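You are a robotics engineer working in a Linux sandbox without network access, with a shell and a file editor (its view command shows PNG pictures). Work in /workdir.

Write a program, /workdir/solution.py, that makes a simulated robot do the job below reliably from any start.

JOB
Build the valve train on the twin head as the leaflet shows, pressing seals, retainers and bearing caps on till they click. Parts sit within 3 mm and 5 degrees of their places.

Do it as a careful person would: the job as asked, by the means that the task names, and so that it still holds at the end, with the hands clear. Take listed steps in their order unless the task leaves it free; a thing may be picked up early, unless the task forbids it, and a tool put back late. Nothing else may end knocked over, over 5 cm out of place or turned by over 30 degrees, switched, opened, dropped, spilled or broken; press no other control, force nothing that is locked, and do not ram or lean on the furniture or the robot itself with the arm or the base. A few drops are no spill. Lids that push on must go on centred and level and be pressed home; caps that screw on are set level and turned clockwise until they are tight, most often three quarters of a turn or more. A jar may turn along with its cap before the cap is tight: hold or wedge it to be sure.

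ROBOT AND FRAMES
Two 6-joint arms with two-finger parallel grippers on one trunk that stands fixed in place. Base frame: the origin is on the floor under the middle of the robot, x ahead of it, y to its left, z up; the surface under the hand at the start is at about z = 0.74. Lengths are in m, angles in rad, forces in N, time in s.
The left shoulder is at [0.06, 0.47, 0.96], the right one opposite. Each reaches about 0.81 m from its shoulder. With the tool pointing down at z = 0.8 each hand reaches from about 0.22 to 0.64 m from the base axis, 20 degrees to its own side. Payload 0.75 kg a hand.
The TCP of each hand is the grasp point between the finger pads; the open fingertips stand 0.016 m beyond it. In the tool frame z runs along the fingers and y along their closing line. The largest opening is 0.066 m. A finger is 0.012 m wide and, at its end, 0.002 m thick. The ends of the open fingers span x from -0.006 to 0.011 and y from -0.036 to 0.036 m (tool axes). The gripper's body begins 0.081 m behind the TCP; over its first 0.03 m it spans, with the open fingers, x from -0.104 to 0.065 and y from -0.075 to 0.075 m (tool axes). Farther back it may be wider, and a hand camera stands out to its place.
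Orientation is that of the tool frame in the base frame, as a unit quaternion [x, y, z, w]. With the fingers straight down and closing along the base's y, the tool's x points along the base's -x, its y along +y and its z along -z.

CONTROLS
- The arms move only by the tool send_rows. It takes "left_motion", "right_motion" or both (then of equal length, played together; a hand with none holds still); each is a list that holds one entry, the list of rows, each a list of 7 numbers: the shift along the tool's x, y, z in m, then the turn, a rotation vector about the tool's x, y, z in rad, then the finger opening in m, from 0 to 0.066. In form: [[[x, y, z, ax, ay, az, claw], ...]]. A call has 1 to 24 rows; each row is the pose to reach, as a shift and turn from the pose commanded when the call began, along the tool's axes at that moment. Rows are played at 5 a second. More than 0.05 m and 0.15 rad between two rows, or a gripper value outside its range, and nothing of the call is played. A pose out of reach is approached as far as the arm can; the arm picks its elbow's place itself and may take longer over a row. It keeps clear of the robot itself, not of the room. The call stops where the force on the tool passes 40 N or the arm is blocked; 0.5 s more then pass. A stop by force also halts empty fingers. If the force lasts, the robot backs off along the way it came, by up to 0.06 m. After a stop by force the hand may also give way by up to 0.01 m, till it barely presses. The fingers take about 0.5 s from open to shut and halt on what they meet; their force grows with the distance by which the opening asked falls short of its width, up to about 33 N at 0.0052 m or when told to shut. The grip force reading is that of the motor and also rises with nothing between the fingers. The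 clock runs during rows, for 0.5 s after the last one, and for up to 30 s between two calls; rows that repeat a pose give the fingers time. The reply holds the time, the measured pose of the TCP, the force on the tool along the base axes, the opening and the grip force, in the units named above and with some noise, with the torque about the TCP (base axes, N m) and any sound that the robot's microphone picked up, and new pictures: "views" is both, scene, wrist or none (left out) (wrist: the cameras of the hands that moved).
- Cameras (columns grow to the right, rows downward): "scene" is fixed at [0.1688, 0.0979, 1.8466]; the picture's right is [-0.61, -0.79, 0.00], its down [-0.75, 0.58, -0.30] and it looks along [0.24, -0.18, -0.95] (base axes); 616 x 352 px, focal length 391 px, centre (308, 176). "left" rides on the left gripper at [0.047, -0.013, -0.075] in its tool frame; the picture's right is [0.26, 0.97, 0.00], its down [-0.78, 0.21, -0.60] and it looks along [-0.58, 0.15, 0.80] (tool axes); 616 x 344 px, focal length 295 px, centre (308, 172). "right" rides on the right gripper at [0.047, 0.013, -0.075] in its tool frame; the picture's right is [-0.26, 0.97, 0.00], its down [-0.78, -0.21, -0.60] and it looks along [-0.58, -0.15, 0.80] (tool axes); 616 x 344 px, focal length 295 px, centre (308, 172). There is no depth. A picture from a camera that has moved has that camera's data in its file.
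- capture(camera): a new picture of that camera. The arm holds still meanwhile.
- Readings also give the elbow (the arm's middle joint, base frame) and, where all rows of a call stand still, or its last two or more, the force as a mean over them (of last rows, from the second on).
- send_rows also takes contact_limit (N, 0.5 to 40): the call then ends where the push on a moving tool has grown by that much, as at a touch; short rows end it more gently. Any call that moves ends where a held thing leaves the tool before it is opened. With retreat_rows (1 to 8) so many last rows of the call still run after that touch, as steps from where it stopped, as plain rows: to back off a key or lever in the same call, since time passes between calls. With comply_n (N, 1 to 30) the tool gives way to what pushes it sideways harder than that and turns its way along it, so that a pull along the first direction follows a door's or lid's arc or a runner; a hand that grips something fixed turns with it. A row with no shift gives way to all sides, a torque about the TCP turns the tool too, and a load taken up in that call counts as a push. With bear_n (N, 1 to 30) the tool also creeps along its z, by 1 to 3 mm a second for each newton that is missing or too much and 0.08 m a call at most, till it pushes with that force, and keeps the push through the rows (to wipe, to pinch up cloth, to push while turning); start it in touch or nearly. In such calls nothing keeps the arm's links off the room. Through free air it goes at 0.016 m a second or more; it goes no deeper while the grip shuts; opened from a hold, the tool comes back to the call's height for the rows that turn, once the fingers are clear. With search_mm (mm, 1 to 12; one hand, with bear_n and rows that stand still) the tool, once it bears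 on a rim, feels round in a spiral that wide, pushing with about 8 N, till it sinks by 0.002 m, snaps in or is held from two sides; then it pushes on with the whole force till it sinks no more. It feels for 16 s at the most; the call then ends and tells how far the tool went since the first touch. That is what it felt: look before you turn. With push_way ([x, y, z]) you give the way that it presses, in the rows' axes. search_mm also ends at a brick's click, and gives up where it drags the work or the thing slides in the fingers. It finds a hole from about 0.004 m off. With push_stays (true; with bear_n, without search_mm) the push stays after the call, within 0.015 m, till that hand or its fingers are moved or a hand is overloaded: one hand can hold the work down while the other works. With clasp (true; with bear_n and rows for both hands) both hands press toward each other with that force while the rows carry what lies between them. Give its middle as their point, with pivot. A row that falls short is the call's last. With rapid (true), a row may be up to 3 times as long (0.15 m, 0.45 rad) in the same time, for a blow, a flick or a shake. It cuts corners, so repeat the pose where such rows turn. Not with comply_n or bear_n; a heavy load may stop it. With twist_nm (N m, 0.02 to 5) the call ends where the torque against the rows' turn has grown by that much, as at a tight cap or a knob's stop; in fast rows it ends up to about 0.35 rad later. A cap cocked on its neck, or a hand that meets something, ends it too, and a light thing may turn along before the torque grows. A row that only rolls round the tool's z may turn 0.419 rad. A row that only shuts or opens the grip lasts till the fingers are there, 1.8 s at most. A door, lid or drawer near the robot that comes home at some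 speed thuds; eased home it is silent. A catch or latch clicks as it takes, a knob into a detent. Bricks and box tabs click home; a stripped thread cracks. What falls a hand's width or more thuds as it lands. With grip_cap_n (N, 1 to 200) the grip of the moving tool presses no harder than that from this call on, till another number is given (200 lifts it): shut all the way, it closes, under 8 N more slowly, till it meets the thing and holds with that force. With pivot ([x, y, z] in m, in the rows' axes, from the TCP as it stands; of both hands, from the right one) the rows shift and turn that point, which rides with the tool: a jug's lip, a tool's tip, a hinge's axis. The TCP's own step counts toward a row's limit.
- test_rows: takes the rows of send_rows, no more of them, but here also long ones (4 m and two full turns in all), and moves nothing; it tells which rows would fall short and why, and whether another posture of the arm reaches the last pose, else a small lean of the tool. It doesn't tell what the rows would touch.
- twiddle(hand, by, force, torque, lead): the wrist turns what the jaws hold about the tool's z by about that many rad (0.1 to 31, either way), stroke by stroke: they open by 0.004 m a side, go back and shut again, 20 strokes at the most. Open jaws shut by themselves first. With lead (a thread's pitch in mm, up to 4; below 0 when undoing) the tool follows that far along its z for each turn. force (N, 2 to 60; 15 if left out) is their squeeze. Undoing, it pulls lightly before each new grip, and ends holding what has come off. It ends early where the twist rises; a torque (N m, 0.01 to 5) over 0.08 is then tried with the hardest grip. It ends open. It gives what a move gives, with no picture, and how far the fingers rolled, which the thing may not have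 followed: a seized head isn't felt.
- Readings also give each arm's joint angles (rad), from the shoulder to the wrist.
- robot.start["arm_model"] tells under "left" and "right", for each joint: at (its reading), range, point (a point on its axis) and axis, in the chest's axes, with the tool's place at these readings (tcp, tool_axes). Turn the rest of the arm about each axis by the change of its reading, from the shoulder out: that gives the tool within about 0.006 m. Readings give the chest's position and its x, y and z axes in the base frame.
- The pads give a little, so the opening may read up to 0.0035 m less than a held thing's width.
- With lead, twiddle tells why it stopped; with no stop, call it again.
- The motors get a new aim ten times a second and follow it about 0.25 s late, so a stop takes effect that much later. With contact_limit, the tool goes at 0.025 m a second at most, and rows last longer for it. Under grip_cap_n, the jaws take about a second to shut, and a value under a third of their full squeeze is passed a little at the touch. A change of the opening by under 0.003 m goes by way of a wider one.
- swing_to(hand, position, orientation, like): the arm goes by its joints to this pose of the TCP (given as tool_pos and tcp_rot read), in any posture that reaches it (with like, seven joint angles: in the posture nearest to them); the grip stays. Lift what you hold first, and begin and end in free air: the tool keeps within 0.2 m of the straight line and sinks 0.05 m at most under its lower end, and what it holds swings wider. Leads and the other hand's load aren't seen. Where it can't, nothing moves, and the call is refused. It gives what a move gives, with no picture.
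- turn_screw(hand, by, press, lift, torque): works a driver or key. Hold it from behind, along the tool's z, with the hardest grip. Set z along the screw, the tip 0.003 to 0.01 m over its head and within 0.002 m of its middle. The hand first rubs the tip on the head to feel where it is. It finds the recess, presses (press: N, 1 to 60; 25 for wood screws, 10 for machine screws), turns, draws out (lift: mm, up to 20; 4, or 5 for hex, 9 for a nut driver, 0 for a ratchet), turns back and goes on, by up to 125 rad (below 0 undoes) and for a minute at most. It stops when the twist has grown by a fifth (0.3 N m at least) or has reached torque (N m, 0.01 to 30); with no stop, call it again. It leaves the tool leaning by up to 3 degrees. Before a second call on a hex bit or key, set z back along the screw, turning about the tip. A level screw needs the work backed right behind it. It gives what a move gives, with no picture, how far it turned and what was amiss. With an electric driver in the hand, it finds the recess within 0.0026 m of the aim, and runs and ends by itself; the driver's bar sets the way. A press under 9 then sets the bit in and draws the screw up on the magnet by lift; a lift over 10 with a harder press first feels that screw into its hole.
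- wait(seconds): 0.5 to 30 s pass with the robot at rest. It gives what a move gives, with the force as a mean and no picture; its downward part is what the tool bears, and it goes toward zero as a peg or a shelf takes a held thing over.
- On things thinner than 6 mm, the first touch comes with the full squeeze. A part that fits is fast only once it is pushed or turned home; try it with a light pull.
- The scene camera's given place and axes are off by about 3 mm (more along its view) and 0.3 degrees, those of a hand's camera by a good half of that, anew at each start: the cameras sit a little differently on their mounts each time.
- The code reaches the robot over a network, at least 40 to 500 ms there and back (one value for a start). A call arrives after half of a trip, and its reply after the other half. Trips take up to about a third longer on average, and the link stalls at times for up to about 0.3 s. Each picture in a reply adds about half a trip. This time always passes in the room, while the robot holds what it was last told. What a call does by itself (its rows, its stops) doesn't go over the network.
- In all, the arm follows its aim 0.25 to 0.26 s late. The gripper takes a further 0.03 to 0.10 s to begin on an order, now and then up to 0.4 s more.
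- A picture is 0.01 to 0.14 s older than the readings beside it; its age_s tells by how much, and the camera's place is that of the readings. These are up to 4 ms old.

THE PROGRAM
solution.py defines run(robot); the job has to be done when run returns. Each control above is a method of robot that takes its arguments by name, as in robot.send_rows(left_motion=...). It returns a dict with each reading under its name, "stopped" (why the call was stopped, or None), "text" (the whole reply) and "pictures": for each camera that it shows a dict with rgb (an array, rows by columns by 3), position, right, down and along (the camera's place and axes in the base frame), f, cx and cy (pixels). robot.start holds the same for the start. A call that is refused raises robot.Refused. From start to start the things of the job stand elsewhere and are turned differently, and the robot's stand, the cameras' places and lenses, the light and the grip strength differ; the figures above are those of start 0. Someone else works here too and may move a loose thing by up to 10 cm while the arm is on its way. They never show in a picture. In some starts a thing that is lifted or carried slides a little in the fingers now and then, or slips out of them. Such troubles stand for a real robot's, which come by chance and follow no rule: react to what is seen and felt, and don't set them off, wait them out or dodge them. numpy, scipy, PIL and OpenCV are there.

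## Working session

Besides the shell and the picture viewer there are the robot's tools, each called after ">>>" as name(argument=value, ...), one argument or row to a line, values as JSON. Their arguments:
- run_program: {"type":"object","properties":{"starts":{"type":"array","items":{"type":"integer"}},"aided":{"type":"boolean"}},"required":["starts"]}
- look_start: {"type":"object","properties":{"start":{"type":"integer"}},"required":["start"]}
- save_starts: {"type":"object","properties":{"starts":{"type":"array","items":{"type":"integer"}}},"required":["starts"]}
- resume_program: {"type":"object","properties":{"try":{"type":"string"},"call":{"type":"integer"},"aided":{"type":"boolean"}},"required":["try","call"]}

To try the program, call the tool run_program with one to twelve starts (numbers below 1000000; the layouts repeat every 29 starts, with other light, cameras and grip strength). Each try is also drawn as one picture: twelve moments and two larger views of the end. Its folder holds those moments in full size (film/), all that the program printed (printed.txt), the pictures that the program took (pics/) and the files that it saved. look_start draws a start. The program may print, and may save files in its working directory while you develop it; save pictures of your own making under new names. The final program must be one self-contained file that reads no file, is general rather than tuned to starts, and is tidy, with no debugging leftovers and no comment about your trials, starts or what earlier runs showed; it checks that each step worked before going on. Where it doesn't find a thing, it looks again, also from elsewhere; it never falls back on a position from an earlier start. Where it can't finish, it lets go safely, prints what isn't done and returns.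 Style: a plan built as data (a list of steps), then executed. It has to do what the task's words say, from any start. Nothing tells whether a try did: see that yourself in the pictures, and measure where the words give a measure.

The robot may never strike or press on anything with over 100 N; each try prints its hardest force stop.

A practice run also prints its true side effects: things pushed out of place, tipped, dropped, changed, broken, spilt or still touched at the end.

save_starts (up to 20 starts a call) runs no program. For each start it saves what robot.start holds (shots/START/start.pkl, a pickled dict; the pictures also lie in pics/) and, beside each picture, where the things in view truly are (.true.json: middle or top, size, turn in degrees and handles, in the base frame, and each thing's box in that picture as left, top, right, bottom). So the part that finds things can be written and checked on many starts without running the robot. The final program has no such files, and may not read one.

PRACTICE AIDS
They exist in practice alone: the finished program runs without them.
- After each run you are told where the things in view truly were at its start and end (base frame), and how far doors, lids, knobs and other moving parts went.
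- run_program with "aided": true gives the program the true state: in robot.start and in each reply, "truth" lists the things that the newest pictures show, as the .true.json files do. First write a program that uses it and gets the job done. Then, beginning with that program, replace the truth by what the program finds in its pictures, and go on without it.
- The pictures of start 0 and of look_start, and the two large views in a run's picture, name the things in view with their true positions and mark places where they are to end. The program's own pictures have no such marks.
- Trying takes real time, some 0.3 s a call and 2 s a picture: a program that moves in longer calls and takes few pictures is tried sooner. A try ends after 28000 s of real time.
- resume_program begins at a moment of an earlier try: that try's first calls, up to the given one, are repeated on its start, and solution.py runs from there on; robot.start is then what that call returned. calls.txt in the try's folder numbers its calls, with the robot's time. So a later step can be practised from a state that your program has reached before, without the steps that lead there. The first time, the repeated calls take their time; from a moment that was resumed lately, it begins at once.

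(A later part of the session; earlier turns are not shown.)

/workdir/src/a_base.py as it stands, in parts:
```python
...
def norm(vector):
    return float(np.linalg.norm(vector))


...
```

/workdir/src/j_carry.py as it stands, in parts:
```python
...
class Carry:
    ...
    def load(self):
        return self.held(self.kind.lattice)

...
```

>>> run_program(
  starts=[127,128,129,130,131,132,133,134,135,136,137,138],
  aided=false,
)

```text
start 127: the program ran to its end; ended at 1033 s after 586 calls; force stops 0; side effects: none; picture: runs/027_start127/film.png
truly, at the start (base frame, m): blue valve spring middle [0.535, 0.164, 0.764], turned 33.0 degrees; bucket tappet middle [0.474, 0.381, 0.756], turned -136.0 degrees; blue valve spring middle [0.399, 0.427, 0.758], turned 22.0 degrees; bucket tappet middle [0.392, 0.187, 0.758], turned -8.0 degrees; blue valve spring middle [0.626, 0.241, 0.758], turned -148.0 degrees; bucket tappet middle [0.592, 0.05, 0.752], turned -68.0 degrees; blue valve spring middle [0.375, -0.041, 0.758], turned 119.0 degrees; bucket tappet middle [0.643, 0.324, 0.752], turned -105.0 degrees; cam housing middle [0.339, -0.311, 0.764], turned -70.0 degrees; camshaft middle [0.566, -0.428, 0.756], turned 73.0 degrees; stem seal middle [0.534, 0.357, 0.752], turned 61.0 degrees; spring retainer middle [0.622, 0.12, 0.745], turned -160.0 degrees; stem seal middle [0.333, 0.389, 0.747], turned -7.0 degrees; spring retainer middle [0.333, 0.076, 0.745], turned -168.0 degrees; stem seal middle [0.577, 0.092, 0.746], turned 17.0 degrees; spring retainer middle [0.344, 0.293, 0.751], turned 44.0 degrees
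truly, at the end (base frame, m): bucket tappet middle [0.475, -0.071, 0.839], turned 61.0 degrees; bucket tappet middle [0.475, -0.113, 0.838], turned -97.0 degrees; bucket tappet middle [0.475, -0.029, 0.838], turned -149.0 degrees; cam housing middle [0.475, -0.05, 0.846], turned -90.0 degrees; camshaft middle [0.475, -0.055, 0.863], turned -90.0 degrees; bearing cap middle [0.475, -0.148, 0.872], turned 91.0 degrees; bearing cap middle [0.475, 0.048, 0.872], turned 90.0 degrees; camshaft rest middle [0.445, -0.35, 0.755], turned -90.0 degrees; kitting board middle [0.445, 0.25, 0.743], turned -90.0 degrees
Done: press the four stem seals on, green side up, till they click
Done: set the four valve springs over the stems
spring retainer: it has gone from under the fingers
Done: press the four spring retainers on till they click
Done: set the cam housing on its dowels
Done: put the four tappets in, closed side up
Done: lay the camshaft in, its sprocket at the label's end
Done: press the two bearing caps on till they click

start 128: the program ran to its end; ended at 1113 s after 644 calls; force stops 0; side effects: none; picture: runs/027_start128/film.png
truly, at the start (base frame, m): blue valve spring middle [0.399, 0.129, 0.764], turned 98.0 degrees; bucket tappet middle [0.633, 0.049, 0.752], turned -167.0 degrees; blue valve spring middle [0.699, 0.139, 0.758], turned 0.0 degrees; bucket tappet middle [0.606, 0.272, 0.752], turned -36.0 degrees; blue valve spring middle [0.578, -0.126, 0.758], turned -93.0 degrees; bucket tappet middle [0.465, 0.327, 0.752], turned -127.0 degrees; blue valve spring middle [0.582, -0.175, 0.758], turned -44.0 degrees; bucket tappet middle [0.553, 0.017, 0.752], turned -82.0 degrees; cam housing middle [0.358, -0.312,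 0.764], turned -86.0 degrees; camshaft middle [0.442, -0.43, 0.77], turned -90.0 degrees; stem seal middle [0.326, -0.126, 0.746], turned 164.0 degrees; spring retainer middle [0.292, 0.183, 0.751], turned 49.0 degrees; stem seal middle [0.291, 0.338, 0.746], turned -143.0 degrees; spring retainer middle [0.295, 0.249, 0.751], turned -47.0 degrees; spring retainer middle [0.434, 0.218, 0.751], turned -46.0 degrees; stem seal middle [0.358, 0.002, 0.746], turned 175.0 degrees
truly, at the end (base frame, m): blue valve spring middle [0.475, -0.087, 0.82], turned 98.0 degrees; blue valve spring middle [0.475, -0.171, 0.82], turned -89.0 degrees; bucket tappet middle [0.475, -0.129, 0.838], turned -95.0 degrees; blue valve spring middle [0.475, -0.213, 0.82], turned -93.0 degrees; bucket tappet middle [0.475, -0.213, 0.838], turned -96.0 degrees; cam housing middle [0.475, -0.15, 0.846], turned -90.0 degrees; camshaft middle [0.475, -0.155, 0.863], turned -90.0 degrees; spring retainer middle [0.475, -0.213, 0.841], turned -120.0 degrees; bearing cap middle [0.475, -0.248, 0.872], turned -90.0 degrees; bearing cap middle [0.475, -0.052, 0.872], turned -90.0 degrees; camshaft rest middle [0.439, -0.425, 0.755], turned -90.0 degrees; kitting board middle [0.421, 0.176, 0.743], turned -89.0 degrees
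stem seal: it has gone from under the fingers
Done: press the four stem seals on, green side up, till they click
Done: set the four valve springs over the stems
Done: press the four spring retainers on till they click
Done: set the cam housing on its dowels
Done: put the four tappets in, closed side up
Done: lay the camshaft in, its sprocket at the label's end
Done: press the two bearing caps on till they click

start 129: the program ran to its end; ended at 1120 s after 659 calls; force stops 0; side effects: none; picture: runs/027_start129/film.png
truly, at the start (base frame, m): blue valve spring middle [0.339, 0.373, 0.764], turned 85.0 degrees; bucket tappet middle [0.477, 0.402, 0.758], turned 13.0 degrees; blue valve spring middle [0.462, 0.15, 0.758], turned 0.0 degrees; bucket tappet middle [0.623, 0.129, 0.752], turned -166.0 degrees; blue valve spring middle [0.355, -0.083, 0.758], turned -33.0 degrees; bucket tappet middle [0.324, 0.47, 0.752], turned 10.0 degrees; blue valve spring middle [0.434, 0.336, 0.764], turned -42.0 degrees; bucket tappet middle [0.557, 0.271, 0.758], turned 75.0 degrees; cam housing middle [0.328, -0.265, 0.764], turned 80.0 degrees; camshaft middle [0.475, -0.281, 0.77], turned -116.0 degrees; stem seal middle [0.608, 0.323, 0.746], turned 28.0 degrees; spring retainer middle [0.523, 0.19, 0.751], turned 11.0 degrees; stem seal middle [0.627, 0.2, 0.746], turned 28.0 degrees; spring retainer middle [0.596, 0.459, 0.745], turned -26.0 degrees; stem seal middle [0.562, -0.047, 0.746], turned -113.0 degrees; spring retainer middle [0.321, 0.009, 0.745], turned -45.0 degrees
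truly, at the end (base frame, m): bucket tappet middle [0.475, -0.063, 0.838], turned 163.0 degrees; bucket tappet middle [0.475, 0.021, 0.838], turned -145.0 degrees; bucket tappet middle [0.475, -0.021, 0.838], turned 55.0 degrees; cam housing middle [0.475, 0.0, 0.846], turned -90.0 degrees; camshaft middle [0.475, -0.005, 0.863], turned -90.0 degrees; bearing cap middle [0.475, -0.098, 0.872], turned -90.0 degrees; bearing cap middle [0.475, 0.098, 0.872], turned -90.0 degrees; kitting board middle [0.445, 0.3, 0.743], turned -90.0 degrees; camshaft rest middle [0.476, -0.277, 0.755], turned -116.0 degrees
Done: press the four stem seals on, green side up, till they click
valve spring: it has gone from under the fingers
Done: set the four valve springs over the stems
Done: press the four spring retainers on till they click
Done: set the cam housing on its dowels
tappet: it has slipped out of the fingers
Done: put the four tappets in, closed side up
Done: lay the camshaft in, its sprocket at the label's end
Done: press the two bearing caps on till they click

start 130: the program ran to its end; ended at 1114 s after 552 calls; force stops 0; side effects: none; picture: runs/027_start130/film.png
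truly, at the start (base frame, m): blue valve spring middle [0.41, 0.344, 0.764], turned 139.0 degrees; bucket tappet middle [0.587, 0.173, 0.752], turned -131.0 degrees; blue valve spring middle [0.233, 0.384, 0.758], turned -18.0 degrees; bucket tappet middle [0.298, 0.534, 0.752], turned 41.0 degrees; blue valve spring middle [0.294, 0.114, 0.758], turned 164.0 degrees; bucket tappet middle [0.323, 0.318, 0.758], turned -175.0 degrees; blue valve spring middle [0.462, 0.305, 0.764], turned 92.0 degrees; bucket tappet middle [0.597, 0.258, 0.752], turned -88.0 degrees; cam housing middle [0.295, -0.309, 0.764], turned -102.0 degrees; camshaft middle [0.575, -0.268, 0.756], turned -3.0 degrees; spring retainer middle [0.624, 0.356, 0.745], turned -60.0 degrees; stem seal middle [0.473, 0.455, 0.746], turned 122.0 degrees; spring retainer middle [0.243, 0.18, 0.745], turned 156.0 degrees; stem seal middle [0.536, 0.315, 0.752], turned -35.0 degrees; bearing cap middle [0.556, 0.015, 0.749], turned 134.0 degrees; kitting board middle [0.41, 0.298, 0.743], turned -91.0 degrees
truly, at the end (base frame, m): bucket tappet middle [0.425, -0.063, 0.838], turned -161.0 degrees; bucket tappet middle [0.425, -0.021, 0.838], turned -124.0 degrees; cam housing middle [0.425, 0.0, 0.846], turned 90.0 degrees; camshaft middle [0.425, -0.004, 0.863], turned -90.0 degrees; bearing cap middle [0.425, 0.098, 0.872], turned 89.0 degrees; bearing cap middle [0.425, -0.098, 0.872], turned -90.0 degrees; camshaft rest middle [0.395, -0.3, 0.755], turned -90.0 degrees; kitting board middle [0.41, 0.298, 0.743], turned -91.0 degrees
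Done: press the four stem seals on, green side up, till they click
Done: set the four valve springs over the stems
Done: press the four spring retainers on till they click
Done: set the cam housing on its dowels
Done: put the four tappets in, closed side up
Done: lay the camshaft in, its sprocket at the label's end
Done: press the two bearing caps on till they click

start 131: the program ran to its end; ended at 951 s after 492 calls; force stops 0; side effects: none; picture: runs/027_start131/film.png
truly, at the start (base frame, m): blue valve spring middle [0.365, 0.116, 0.758], turned -102.0 degrees; bucket tappet middle [0.585, 0.43, 0.755], turned -44.0 degrees; blue valve spring middle [0.593, 0.118, 0.758], turned 152.0 degrees; bucket tappet middle [0.285, 0.141, 0.752], turned 131.0 degrees; blue valve spring middle [0.316, 0.384, 0.764], turned 91.0 degrees; bucket tappet middle [0.496, 0.492, 0.752], turned -86.0 degrees; blue valve spring middle [0.588, -0.091, 0.758], turned -144.0 degrees; bucket tappet middle [0.357, -0.039, 0.752], turned -105.0 degrees; cam housing middle [0.358, -0.351, 0.764], turned -96.0 degrees; camshaft middle [0.516, -0.291, 0.756], turned -94.0 degrees; stem seal middle [0.567, 0.29, 0.752], turned 49.0 degrees; spring retainer middle [0.53, 0.219, 0.751], turned 20.0 degrees; spring retainer middle [0.32, 0.296, 0.751], turned -108.0 degrees; stem seal middle [0.527, 0.259, 0.752], turned 175.0 degrees; spring retainer middle [0.505, 0.167, 0.748], turned -107.0 degrees; spring retainer middle [0.662, 0.168, 0.745], turned -50.0 degrees
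truly, at the end (base frame, m): bucket tappet middle [0.475, 0.021, 0.838], turned -88.0 degrees; bucket tappet middle [0.475, -0.021, 0.838], turned 101.0 degrees; bucket tappet middle [0.475, -0.063, 0.838], turned -104.0 degrees; cam housing middle [0.475, 0.0, 0.846], turned -90.0 degrees; camshaft middle [0.475, -0.005, 0.863], turned -90.0 degrees; bearing cap middle [0.475, -0.098, 0.872], turned 90.0 degrees; bearing cap middle [0.475, 0.098, 0.872], turned 89.0 degrees; kitting board middle [0.445, 0.3, 0.743], turned -90.0 degrees; camshaft rest middle [0.445, -0.3, 0.755], turned -90.0 degrees
Done: press the four stem seals on, green side up, till they click
Done: set the four valve springs over the stems
Done: press the four spring retainers on till they click
Done: set the cam housing on its dowels
Done: put the four tappets in, closed side up
Done: lay the camshaft in, its sprocket at the label's end
Done: press the two bearing caps on till they click

start 132: the program ran to its end; ended at 950 s after 559 calls; force stops 0; side effects: none; picture: runs/027_start132/film.png
truly, at the start (base frame, m): blue valve spring middle [0.32, 0.385, 0.764], turned -177.0 degrees; bucket tappet middle [0.469, 0.585, 0.752], turned 97.0 degrees; blue valve spring middle [0.422, 0.35, 0.764], turned 69.0 degrees; bucket tappet middle [0.208, 0.381, 0.752], turned -160.0 degrees; blue valve spring middle [0.311, 0.23, 0.758], turned -85.0 degrees; bucket tappet middle [0.645, 0.286, 0.752], turned 57.0 degrees; blue valve spring middle [0.517, 0.333, 0.764], turned 130.0 degrees; bucket tappet middle [0.497, 0.401, 0.758], turned 18.0 degrees; cam housing middle [0.272, -0.326, 0.764], turned 91.0 degrees; camshaft middle [0.388, -0.204, 0.77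], turned -87.0 degrees; spring retainer middle [0.541, 0.258, 0.745], turned 166.0 degrees; spring retainer middle [0.26, 0.17, 0.745], turned 29.0 degrees; stem seal middle [0.37, 0.604, 0.746], turned -92.0 degrees; spring retainer middle [0.668, 0.418, 0.745], turned -54.0 degrees; stem seal middle [0.325, 0.167, 0.746], turned 24.0 degrees; spring retainer middle [0.41, 0.58, 0.745], turned -23.0 degrees
truly, at the end (base frame, m): bucket tappet middle [0.425, 0.121, 0.838], turned 37.0 degrees; bucket tappet middle [0.425, 0.037, 0.839], turned -42.0 degrees; bucket tappet middle [0.425, 0.079, 0.838], turned 28.0 degrees; cam housing middle [0.425, 0.1, 0.846], turned -90.0 degrees; camshaft middle [0.425, 0.095, 0.863], turned -90.0 degrees; bearing cap middle [0.425, 0.198, 0.872], turned -90.0 degrees; bearing cap middle [0.425, 0.002, 0.872], turned 90.0 degrees; kitting board middle [0.395, 0.4, 0.743], turned -90.0 degrees; camshaft rest middle [0.386, -0.2, 0.755], turned -86.0 degrees
Done: press the four stem seals on, green side up, till they click
Done: set the four valve springs over the stems
Done: press the four spring retainers on till they click
Done: set the cam housing on its dowels
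Done: put the four tappets in, closed side up
Done: lay the camshaft in, its sprocket at the label's end
Done: press the two bearing caps on till they click

start 133: the program ran to its end; ended at 1087 s after 610 calls; force stops 0; side effects: none; picture: runs/027_start133/film.png
truly, at the start (base frame, m): blue valve spring middle [0.589, 0.113, 0.758], turned 53.0 degrees; bucket tappet middle [0.308, 0.499, 0.752], turned -10.0 degrees; blue valve spring middle [0.525, 0.127, 0.758], turned -153.0 degrees; bucket tappet middle [0.302, 0.107, 0.752], turned -111.0 degrees; blue valve spring middle [0.227, 0.364, 0.758], turned 77.0 degrees; bucket tappet middle [0.265, 0.177, 0.756], turned 86.0 degrees; blue valve spring middle [0.27, 0.281, 0.764], turned 137.0 degrees; bucket tappet middle [0.264, 0.039, 0.752], turned 120.0 degrees; cam housing middle [0.305, -0.281, 0.764], turned -91.0 degrees; camshaft middle [0.601, -0.403, 0.756], turned 111.0 degrees; spring retainer middle [0.255, 0.469, 0.745], turned 92.0 degrees; stem seal middle [0.699, 0.269, 0.746], turned 128.0 degrees; spring retainer middle [0.523, 0.062, 0.745], turned 144.0 degrees; spring retainer middle [0.297, -0.019, 0.745], turned -8.0 degrees; stem seal middle [0.664, 0.225, 0.746], turned 134.0 degrees; spring retainer middle [0.512, 0.226, 0.751], turned -80.0 degrees
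truly, at the end (base frame, m): bucket tappet middle [0.425, 0.063, 0.838], turned 169.0 degrees; bucket tappet middle [0.425, 0.021, 0.838], turned -98.0 degrees; bucket tappet middle [0.425, -0.021, 0.838], turned 165.0 degrees; bucket tappet middle [0.425, -0.063, 0.838], turned 135.0 degrees; cam housing middle [0.425, 0.0, 0.846], turned 90.0 degrees; camshaft middle [0.425, -0.006, 0.863], turned -90.0 degrees; bearing cap middle [0.425, -0.098, 0.872], turned 91.0 degrees; bearing cap middle [0.425, 0.098, 0.872], turned 90.0 degrees; camshaft rest middle [0.395, -0.3, 0.755], turned -90.0 degrees; kitting board middle [0.395, 0.3, 0.743], turned -90.0 degrees
stem seal: it is not where it was seen
Done: press the four stem seals on, green side up, till they click
Done: set the four valve springs over the stems
Done: press the four spring retainers on till they click
Done: set the cam housing on its dowels
Done: put the four tappets in, closed side up
Done: lay the camshaft in, its sprocket at the label's end
bearing cap: it is not where it was seen
bearing cap: the fingers did not close on it
Done: press the two bearing caps on till they click

start 134: the program ran to its end; ended at 1000 s after 565 calls; force stops 1, the hardest at 41 N; side effects: none; picture: runs/027_start134/film.png
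truly, at the start (base frame, m): blue valve spring middle [0.474, 0.497, 0.752], turned -178.0 degrees; bucket tappet middle [0.432, 0.545, 0.752], turned 164.0 degrees; blue valve spring middle [0.318, 0.095, 0.758], turned -85.0 degrees; bucket tappet middle [0.229, 0.274, 0.752], turned 160.0 degrees; blue valve spring middle [0.601, 0.131, 0.758], turned -46.0 degrees; bucket tappet middle [0.7, 0.3, 0.752], turned 173.0 degrees; blue valve spring middle [0.334, 0.018, 0.758], turned -83.0 degrees; bucket tappet middle [0.529, 0.286, 0.758], turned -2.0 degrees; cam housing middle [0.298, -0.266, 0.764], turned -74.0 degrees; camshaft middle [0.541, -0.187, 0.756], turned -77.0 degrees; stem seal middle [0.245, 0.323, 0.747], turned 89.0 degrees; spring retainer middle [0.299, 0.247, 0.751], turned 90.0 degrees; stem seal middle [0.37, 0.236, 0.752], turned -116.0 degrees; spring retainer middle [0.303, 0.546, 0.745], turned 134.0 degrees; stem seal middle [0.266, 0.358, 0.752], turned 89.0 degrees; spring retainer middle [0.282, 0.426, 0.751], turned 57.0 degrees
truly, at the end (base frame, m): bucket tappet middle [0.425, 0.071, 0.838], turned 104.0 degrees; bucket tappet middle [0.425, 0.029, 0.838], turned -80.0 degrees; bucket tappet middle [0.425, -0.013, 0.838], turned 128.0 degrees; cam housing middle [0.425, 0.05, 0.846], turned -90.0 degrees; camshaft middle [0.425, 0.046, 0.863], turned -90.0 degrees; bearing cap middle [0.425, -0.048, 0.872], turned 90.0 degrees; bearing cap middle [0.425, 0.148, 0.872], turned 90.0 degrees; kitting board middle [0.395, 0.35, 0.743], turned -90.0 degrees; camshaft rest middle [0.395, -0.25, 0.755], turned -90.0 degrees
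stem seal: the fingers met something on their way down
Done: press the four stem seals on, green side up, till they click
Done: set the four valve springs over the stems
Done: press the four spring retainers on till they click
Done: set the cam housing on its dowels
Done: put the four tappets in, closed side up
Done: lay the camshaft in, its sprocket at the label's end
Done: press the two bearing caps on till they click

start 135: the program ran to its end; ended at 1102 s after 524 calls; force stops 0; side effects: none; picture: runs/027_start135/film.png
truly, at the start (base frame, m): blue valve spring middle [0.385, 0.391, 0.758], turned -137.0 degrees; bucket tappet middle [0.231, 0.251, 0.752], turned 90.0 degrees; blue valve spring middle [0.284, 0.008, 0.758], turned 25.0 degrees; bucket tappet middle [0.505, 0.092, 0.758], turned -26.0 degrees; blue valve spring middle [0.324, 0.373, 0.758], turned 83.0 degrees; bucket tappet middle [0.554, -0.115, 0.752], turned -142.0 degrees; blue valve spring middle [0.263, 0.412, 0.758], turned -95.0 degrees; bucket tappet middle [0.335, 0.035, 0.752], turned -161.0 degrees; cam housing middle [0.333, -0.444, 0.764], turned 87.0 degrees; camshaft middle [0.436, -0.447, 0.77], turned -79.0 degrees; spring retainer middle [0.344, -0.021, 0.745], turned -144.0 degrees; stem seal middle [0.331, 0.123, 0.752], turned 94.0 degrees; spring retainer middle [0.576, 0.319, 0.745], turned 24.0 degrees; stem seal middle [0.231, 0.104, 0.746], turned 137.0 degrees; spring retainer middle [0.412, 0.265, 0.751], turned 78.0 degrees; stem seal middle [0.326, -0.097, 0.746], turned 114.0 degrees
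truly, at the end (base frame, m): bucket tappet middle [0.425, -0.037, 0.838], turned 152.0 degrees; bucket tappet middle [0.425, -0.079, 0.838], turned -57.0 degrees; bucket tappet middle [0.425, -0.121, 0.838], turned -128.0 degrees; bucket tappet middle [0.425, -0.163, 0.838], turned -131.0 degrees; cam housing middle [0.425, -0.1, 0.846], turned -90.0 degrees; camshaft middle [0.425, -0.105, 0.863], turned -90.0 degrees; bearing cap middle [0.425, -0.198, 0.872], turned -90.0 degrees; bearing cap middle [0.425, -0.002, 0.872], turned -90.0 degrees; camshaft rest middle [0.431, -0.442, 0.755], turned -79.0 degrees; kitting board middle [0.395, 0.2, 0.743], turned -90.0 degrees
Done: press the four stem seals on, green side up, till they click
Done: set the four valve springs over the stems
spring retainer: it has slipped out of the fingers
Done: press the four spring retainers on till they click
Done: set the cam housing on its dowels
Done: put the four tappets in, closed side up
Done: lay the camshaft in, its sprocket at the label's end
Done: press the two bearing caps on till they click

start 136: the program ran to its end; ended at 1280 s after 648 calls; force stops 0; side effects: none; picture: runs/027_start136/film.png
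truly, at the start (base frame, m): blue valve spring middle [0.365, 0.412, 0.764], turned -127.0 degrees; bucket tappet middle [0.54, 0.251, 0.758], turned -52.0 degrees; blue valve spring middle [0.26, 0.472, 0.758], turned 152.0 degrees; bucket tappet middle [0.523, 0.125, 0.752], turned -19.0 degrees; blue valve spring middle [0.601, 0.196, 0.758], turned -88.0 degrees; bucket tappet middle [0.563, 0.019, 0.752], turned 111.0 degrees; blue valve spring middle [0.321, -0.094, 0.758], turned 13.0 degrees; bucket tappet middle [0.399, 0.534, 0.752], turned 18.0 degrees; cam housing middle [0.259, -0.331, 0.764], turned -81.0 degrees; camshaft middle [0.407, -0.272, 0.77], turned -65.0 degrees; spring retainer middle [0.254, 0.037, 0.745], turned -139.0 degrees; spring retainer middle [0.322, -0.03, 0.745], turned 117.0 degrees; stem seal middle [0.581, 0.367, 0.746], turned 117.0 degrees; stem seal middle [0.569, 0.09, 0.746], turned 82.0 degrees; spring retainer middle [0.316, 0.386, 0.751], turned -155.0 degrees; bearing cap middle [0.581, -0.073, 0.749], turned 29.0 degrees
truly, at the end (base frame, m): bucket tappet middle [0.425, -0.021, 0.838], turned -82.0 degrees; bucket tappet middle [0.425, -0.063, 0.838], turned 90.0 degrees; bucket tappet middle [0.425, 0.021, 0.838], turned -43.0 degrees; cam housing middle [0.425, 0.0, 0.846], turned -90.0 degrees; camshaft middle [0.425, -0.004, 0.863], turned -90.0 degrees; bearing cap middle [0.425, 0.098, 0.872], turned 90.0 degrees; bearing cap middle [0.425, -0.098, 0.872], turned 90.0 degrees; kitting board middle [0.41, 0.295, 0.743], turned -93.0 degrees; camshaft rest middle [0.398, -0.271, 0.755], turned -65.0 degrees
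Done: press the four stem seals on, green side up, till they click
Done: set the four valve springs over the stems
Done: press the four spring retainers on till they click
Done: set the cam housing on its dowels
Done: put the four tappets in, closed side up
camshaft: it has slipped out of the fingers
Done: lay the camshaft in, its sprocket at the label's end
bearing cap: it has slipped out of the fingers
Done: press the two bearing caps on till they click

start 137: the program ran to its end; ended at 1035 s after 557 calls; force stops 0; side effects: none; picture: runs/027_start137/film.png
truly, at the start (base frame, m): blue valve spring middle [0.509, 0.064, 0.758], turned 88.0 degrees; bucket tappet middle [0.285, 0.33, 0.758], turned -53.0 degrees; blue valve spring middle [0.529, 0.228, 0.758], turned 76.0 degrees; bucket tappet middle [0.456, 0.201, 0.758], turned -11.0 degrees; blue valve spring middle [0.559, 0.093, 0.758], turned -11.0 degrees; bucket tappet middle [0.511, 0.282, 0.752], turned -120.0 degrees; blue valve spring middle [0.213, -0.002, 0.758], turned -167.0 degrees; bucket tappet middle [0.522, -0.14, 0.752], turned -21.0 degrees; cam housing middle [0.25, -0.291, 0.764], turned -94.0 degrees; camshaft middle [0.39, -0.375, 0.77], turned -103.0 degrees; stem seal middle [0.246, 0.126, 0.752], turned 159.0 degrees; spring retainer middle [0.208, 0.2, 0.749], turned 92.0 degrees; stem seal middle [0.357, 0.203, 0.752], turned 7.0 degrees; spring retainer middle [0.275, 0.033, 0.745], turned 11.0 degrees; stem seal middle [0.39, 0.383, 0.747], turned -6.0 degrees; spring retainer middle [0.367, 0.44, 0.745], turned -33.0 degrees
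truly, at the end (base frame, m): bucket tappet middle [0.375, -0.071, 0.838], turned 7.0 degrees; bucket tappet middle [0.375, -0.029, 0.838], turned -25.0 degrees; bucket tappet middle [0.375, 0.013, 0.838], turned -148.0 degrees; bucket tappet middle [0.375, -0.113, 0.838], turned 8.0 degrees; cam housing middle [0.375, -0.05, 0.846], turned -90.0 degrees; camshaft middle [0.375, -0.056, 0.863], turned -90.0 degrees; bearing cap middle [0.375, 0.048, 0.872], turned 91.0 degrees; bearing cap middle [0.375, -0.148, 0.872], turned -90.0 degrees; camshaft rest middle [0.388, -0.371, 0.755], turned -103.0 degrees; kitting board middle [0.347, 0.243, 0.743], turned -86.0 degrees
Done: press the four stem seals on, green side up, till they click
Done: set the four valve springs over the stems
Done: press the four spring retainers on till they click
Done: set the cam housing on its dowels
Done: put the four tappets in, closed side up
Done: lay the camshaft in, its sprocket at the label's end
Done: press the two bearing caps on till they click

start 138: the program ran to its end; ended at 996 s after 560 calls; force stops 0; side effects: none; picture: runs/027_start138/film.png
truly, at the start (base frame, m): blue valve spring middle [0.495, 0.206, 0.764], turned -145.0 degrees; bucket tappet middle [0.477, 0.075, 0.756], turned -98.0 degrees; blue valve spring middle [0.305, 0.305, 0.764], turned -31.0 degrees; bucket tappet middle [0.248, 0.406, 0.752], turned 119.0 degrees; blue valve spring middle [0.351, 0.127, 0.764], turned 56.0 degrees; bucket tappet middle [0.594, 0.123, 0.752], turned -118.0 degrees; blue valve spring middle [0.311, -0.04, 0.758], turned 90.0 degrees; bucket tappet middle [0.242, 0.131, 0.756], turned -158.0 degrees; cam housing middle [0.293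, -0.411, 0.764], turned -101.0 degrees; camshaft middle [0.344, -0.255, 0.756], turned -180.0 degrees; stem seal middle [0.533, 0.363, 0.746], turned 103.0 degrees; spring retainer middle [0.254, 0.005, 0.745], turned -166.0 degrees; stem seal middle [0.366, 0.231, 0.752], turned 175.0 degrees; spring retainer middle [0.332, 0.022, 0.745], turned 20.0 degrees; stem seal middle [0.289, -0.142, 0.746], turned -91.0 degrees; spring retainer middle [0.563, -0.12, 0.745], turned 79.0 degrees
truly, at the end (base frame, m): bucket tappet middle [0.425, -0.079, 0.838], turned -96.0 degrees; bucket tappet middle [0.425, -0.121, 0.838], turned 44.0 degrees; bucket tappet middle [0.425, -0.037, 0.838], turned -163.0 degrees; cam housing middle [0.425, -0.1, 0.846], turned 90.0 degrees; camshaft middle [0.425, -0.106, 0.863], turned -90.0 degrees; bearing cap middle [0.425, -0.002, 0.872], turned 91.0 degrees; bearing cap middle [0.425, -0.198, 0.872], turned 90.0 degrees; camshaft rest middle [0.395, -0.4, 0.755], turned -90.0 degrees; kitting board middle [0.383, 0.209, 0.743], turned -90.0 degrees
Done: press the four stem seals on, green side up, till they click
Done: set the four valve springs over the stems
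Done: press the four spring retainers on till they click
Done: set the cam housing on its dowels
tappet: it is not where it was seen
Done: put the four tappets in, closed side up
Done: lay the camshaft in, its sprocket at the label's end
Done: press the two bearing caps on till they click
```

```bash
cd /workdir; export OMP_NUM_THREADS=1; cat dev/ends.py; python dev/ends.py 027; ls runs/027_start127 runs/027_start127/film
```

```text
import sys,glob,cv2,numpy as np
ims=[]
for d in sorted(glob.glob(f'/workdir/runs/{sys.argv[1]}_start*')):
    f=sorted(glob.glob(d+'/film/*.png'))[-1]
    im=cv2.imread(f); h,w=im.shape[:2]
    im=im[int(h*.08):int(h*.72),int(w*.25):int(w*.68)]
    im=cv2.resize(im,(460,int(460*im.shape[0]/im.shape[1])),interpolation=cv2.INTER_CUBIC)
    cv2.putText(im,d.split('start')[1],(3,15),0,.6,(0,255,255),2); ims.append(im)
while len(ims)%4: ims.append(ims[0]*0)
cv2.imwrite('/workdir/v/a.png',np.vstack([np.hstack(ims[i:i+4]) for i in range(0,len(ims),4)]))
print(h,w)
400 640
runs/027_start127:
calls.txt
film
film.png
pics
printed.txt
solution.py

runs/027_start127/film:
00_0s.png
01_67s.png
02_90s.png
03_129s.png
04_188s.png
05_241s.png
06_340s.png
07_424s.png
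08_588s.png
09_805s.png
10_894s.png
11_1033s.png
```

View /workdir/v/a.png

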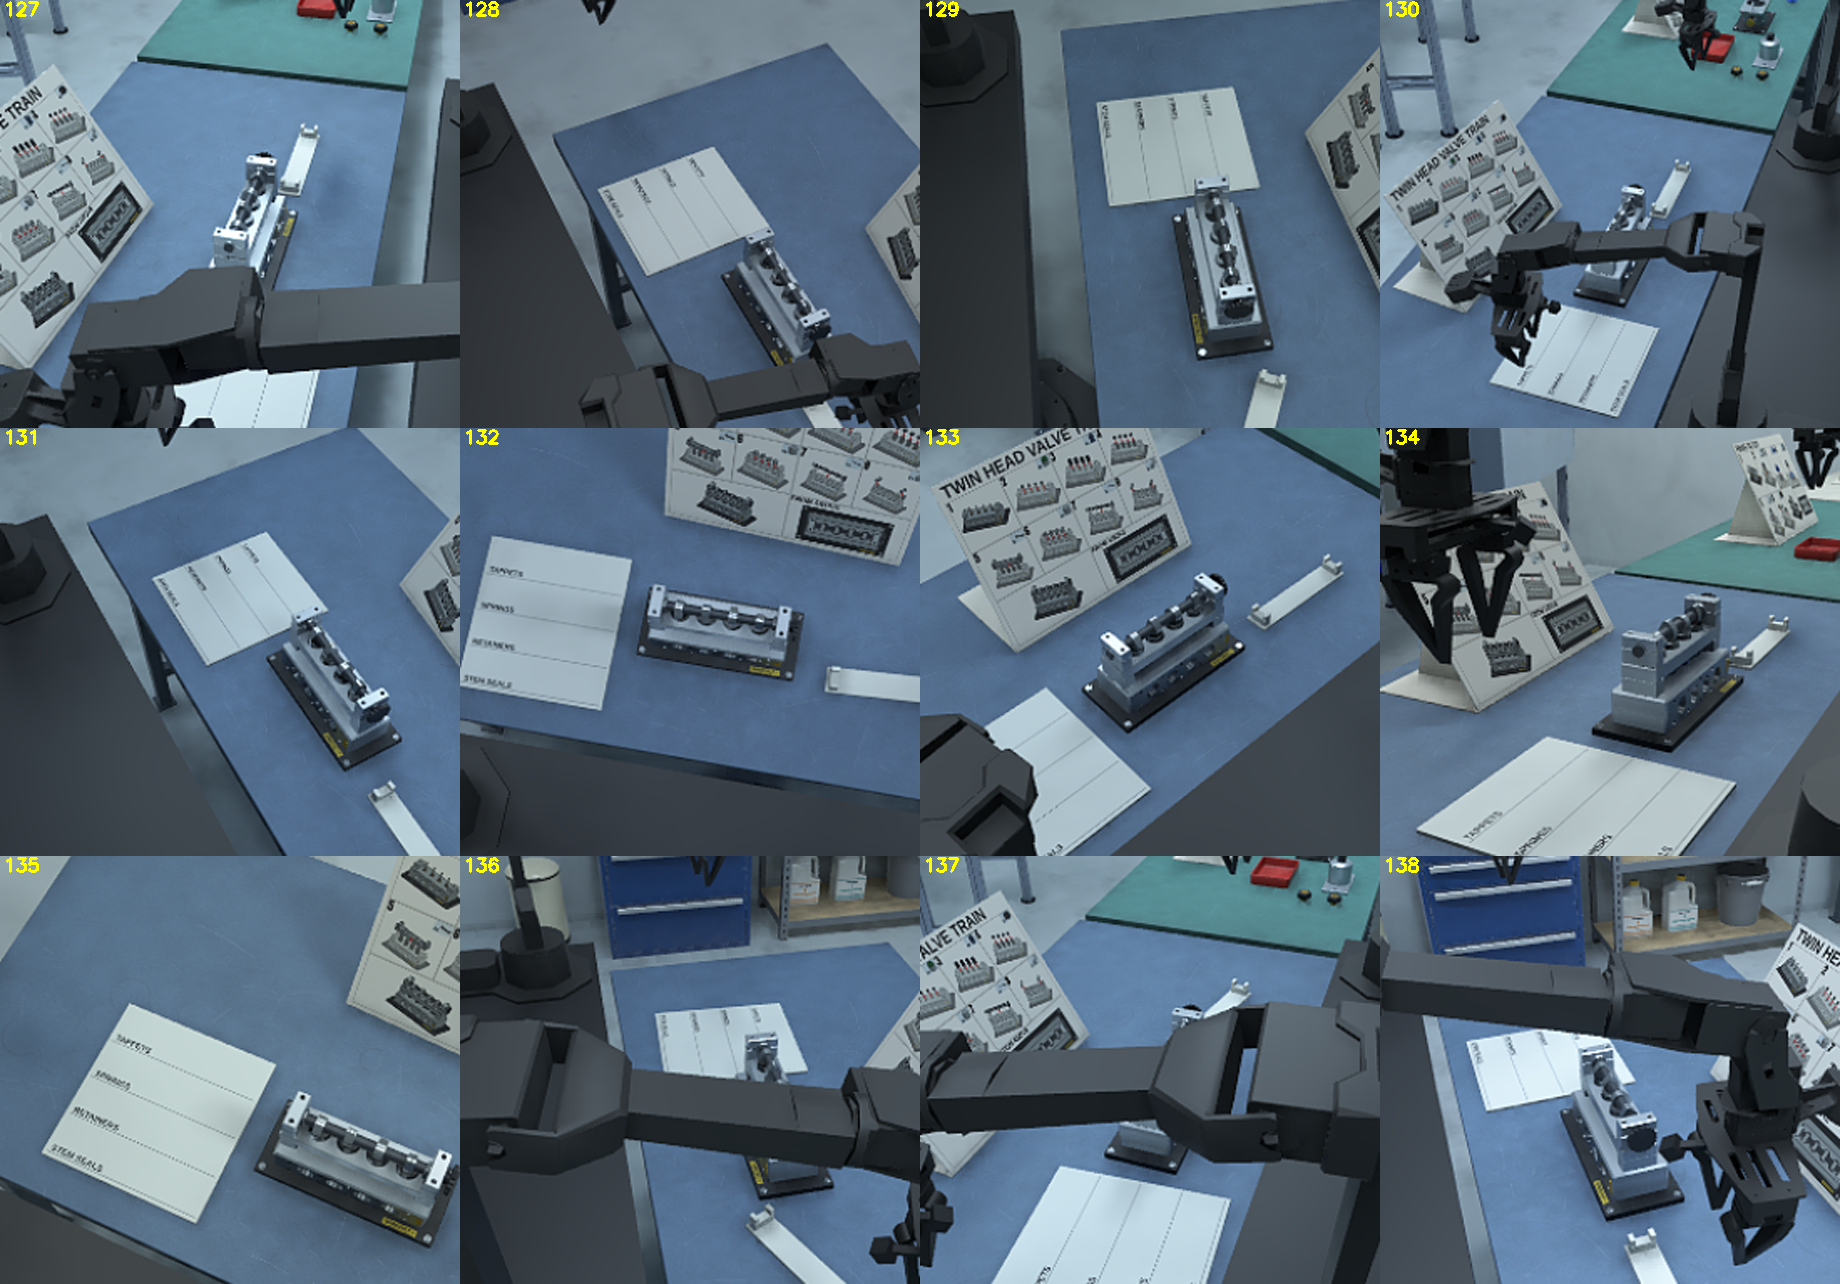

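```bash
cd /workdir; head -c 1500 runs/027_start134/calls.txt; echo; grep -n -i 'stop\|force' runs/027_start134/calls.txt | head; for d in runs/027_start*; do echo $d snaps $(grep -c -i 'snap' $d/calls.txt) thud $(grep -c -i 'thud' $d/calls.txt); done; cat runs/027_start134/printed.txt | head -30
```

```text
1 0.8 s swing_to
2 1.7 s swing_to
3 4.8 s send_rows
4 7.2 s send_rows
5 12.3 s send_rows
6 14.5 s send_rows
7 17.8 s send_rows
8 19.9 s send_rows
9 22.1 s send_rows
10 24.4 s send_rows
11 26.2 s send_rows
12 28.2 s send_rows
13 29.9 s send_rows
14 35.0 s send_rows
15 67.8 s send_rows
16 69.5 s send_rows
17 70.7 s send_rows
18 71.9 s send_rows
19 73.2 s send_rows
20 74.7 s send_rows
21 77.4 s send_rows
22 78.9 s send_rows
23 80.4 s send_rows
24 81.6 s send_rows
25 82.9 s send_rows
26 84.2 s send_rows
27 85.4 s send_rows
28 86.7 s send_rows
29 95.0 s send_rows
30 95.9 s send_rows
31 97.1 s send_rows
32 98.0 s send_rows
33 99.2 s send_rows
34 100.5 s send_rows
35 101.8 s send_rows
36 103.1 s send_rows
37 103.9 s send_rows
38 104.8 s send_rows
39 105.7 s send_rows
40 106.7 s send_rows
41 109.3 s swing_to
42 114.6 s send_rows
43 117.8 s send_rows
44 119.5 s send_rows
45 120.7 s send_rows
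46 121.9 s send_rows
47 123.2 s send_rows
48 124.5 s send_rows
49 125.9 s send_rows
50 131.5 s send_rows
51 132.6 s send_rows
52 134.1 s send_rows
53 135.5 s send_rows
54 136.8 s send_rows
55 138.1 s send_rows
56 139.3 s send_rows
57 140.6 s send_rows
58 141.9 s send_rows
59 143.1 s send_rows
60 144.4 s send_rows
61 145.7 s send_rows
62 146.9 s send_rows
63 148.2 s send_rows
64 149.5 s send_rows
65 150.7 s send_rows
66 152.0 s send_rows
67 152.9 s send_rows
68 154.1 s send_rows
69 155.6 s send_rows
70 163.5 s send_rows
71 165.1 s send_rows
72 166.2 s send_rows
73 167.5 s send_rows
74 168.8 s send_
runs/027_start127 snaps 0 thud 0
runs/027_start128 snaps 0 thud 0
runs/027_start129 snaps 0 thud 0
runs/027_start130 snaps 0 thud 0
runs/027_start131 snaps 0 thud 0
runs/027_start132 snaps 0 thud 0
runs/027_start133 snaps 0 thud 0
runs/027_start134 snaps 0 thud 0
runs/027_start135 snaps 0 thud 0
runs/027_start136 snaps 0 thud 0
runs/027_start137 snaps 0 thud 0
runs/027_start138 snaps 0 thud 0
stem seal: the fingers met something on their way down
Done: press the four stem seals on, green side up, till they click
Done: set the four valve springs over the stems
Done: press the four spring retainers on till they click
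Done: set the cam housing on its dowels
Done: put the four tappets in, closed side up
Done: lay the camshaft in, its sprocket at the label's end
Done: press the two bearing caps on till they click
```

View /workdir/runs/027_start137/film.png

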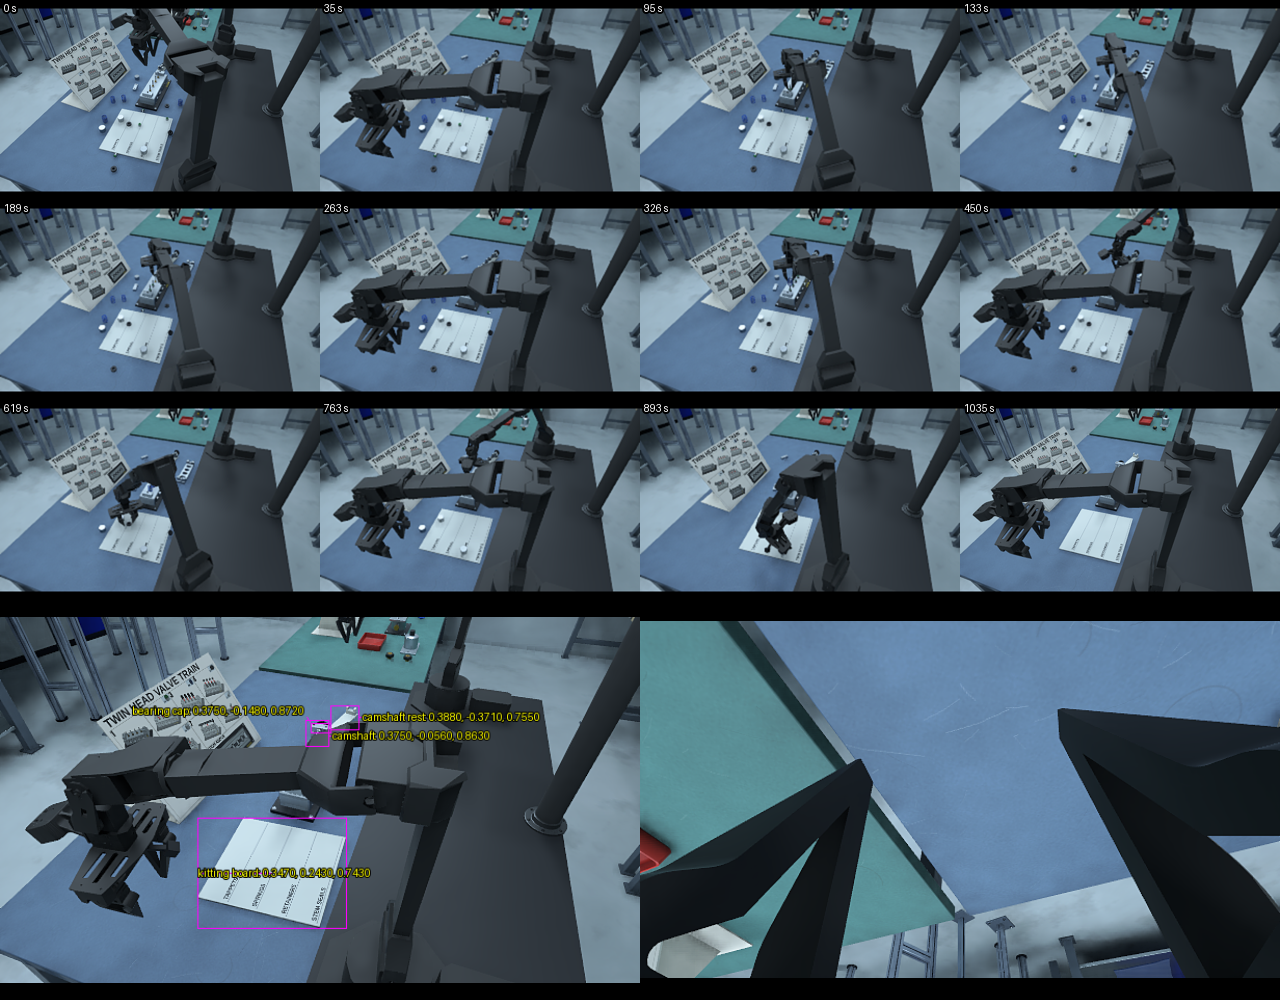

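```bash
cd /workdir; ls runs/027_start134/pics | head -8; ls runs/027_start134/pics | wc -l; cat runs/027_start134/pics/$(ls runs/027_start134/pics | grep json | sed -n 20p); echo; cat dev/pics.py; tail -3 runs/027_start134/calls.txt
```

```text
000_left.json
000_left.png
000_right.json
000_right.png
000_scene.json
000_scene.png
003_left.json
003_left.png
276
{"position": [0.4865, 0.2468, 1.0554], "right": [0.9671, 0.2546, -0.0024], "down": [0.2057, -0.7758, 0.5965], "along": [0.1501, -0.5773, -0.8026], "f": 295.4, "cx": 308.0, "cy": 172.0, "age_s": 0.043}
import sys,cv2,numpy as np
# run cols scale names...
run,cols,sc=sys.argv[1].replace('_','_start'),int(sys.argv[2]),float(sys.argv[3]); ims=[]
for n in sys.argv[4:]:
    im=cv2.imread(f"/workdir/runs/{run}/pics/{int(n[:-1]):03d}_{dict(l='left',r='right',s='scene')[n[-1]]}.png")[:344]
    im=np.ascontiguousarray(cv2.resize((255*(im/255)**.8).astype(np.uint8),None,fx=sc,fy=sc,interpolation=cv2.INTER_AREA if sc<1 else cv2.INTER_CUBIC)[::-1,::-1]); cv2.putText(im,n,(3,13),0,.45,(0,255,255),1); ims.append(im)
while len(ims)%cols: ims.append(ims[0]*0)
cv2.imwrite('/workdir/v/a.png',np.vstack([np.hstack(ims[i:i+cols]) for i in range(0,len(ims),cols)]))
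563 995.4 s send_rows
564 996.5 s send_rows
565 999.9 s send_rows
```

```bash
cd /workdir; export OMP_NUM_THREADS=1; cat > dev/under.py <<'E'
import sys,glob,json,cv2,numpy as np
run=sys.argv[1]
H={127:(.475,-.05,.339,-.311),128:(.475,-.15,.358,-.312),129:(.475,0,.328,-.265),130:(.425,0,.295,-.309),131:(.475,0,.358,-.351),132:(.425,.1,.272,-.326),133:(.425,0,.305,-.281),134:(.425,.05,.298,-.266),135:(.425,-.1,.333,-.444),136:(.425,0,.259,-.331),137:(.375,-.05,.25,-.291),138:(.425,-.1,.293,-.411)}
ims=[]
for s,(x,y,hx,hy) in H.items():
    fs=sorted(glob.glob(f'/workdir/runs/{run}_start{s}/pics/*_[lr]*.json'))
    J=[json.load(open(f)) for f in fs]
    near=lambda j,p,d: np.linalg.norm(np.array(j['position'])-p)<d
    grabs=[i for i,j in enumerate(J) if near(j,(hx,hy,.78),.15) and i>len(J)*.4]
    i0=grabs[0]
    i=[i for i in range(i0,len(J)) if near(J[i],(x,y,.86),.25)][0]
    im=cv2.imread(fs[i][:-4]+'png')[:344]
    im=np.ascontiguousarray((255*(im/255)**.7).astype(np.uint8)[::-1,::-1]); cv2.putText(im,f"{s} {fs[i].split('/')[-1][:5]}",(3,15),0,.55,(0,255,255),2); ims.append(im)
cv2.imwrite('/workdir/v/a.png',np.vstack([np.hstack(ims[i:i+3]) for i in range(0,12,3)]))
E
python dev/under.py 027
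```

```text
(no output)
```

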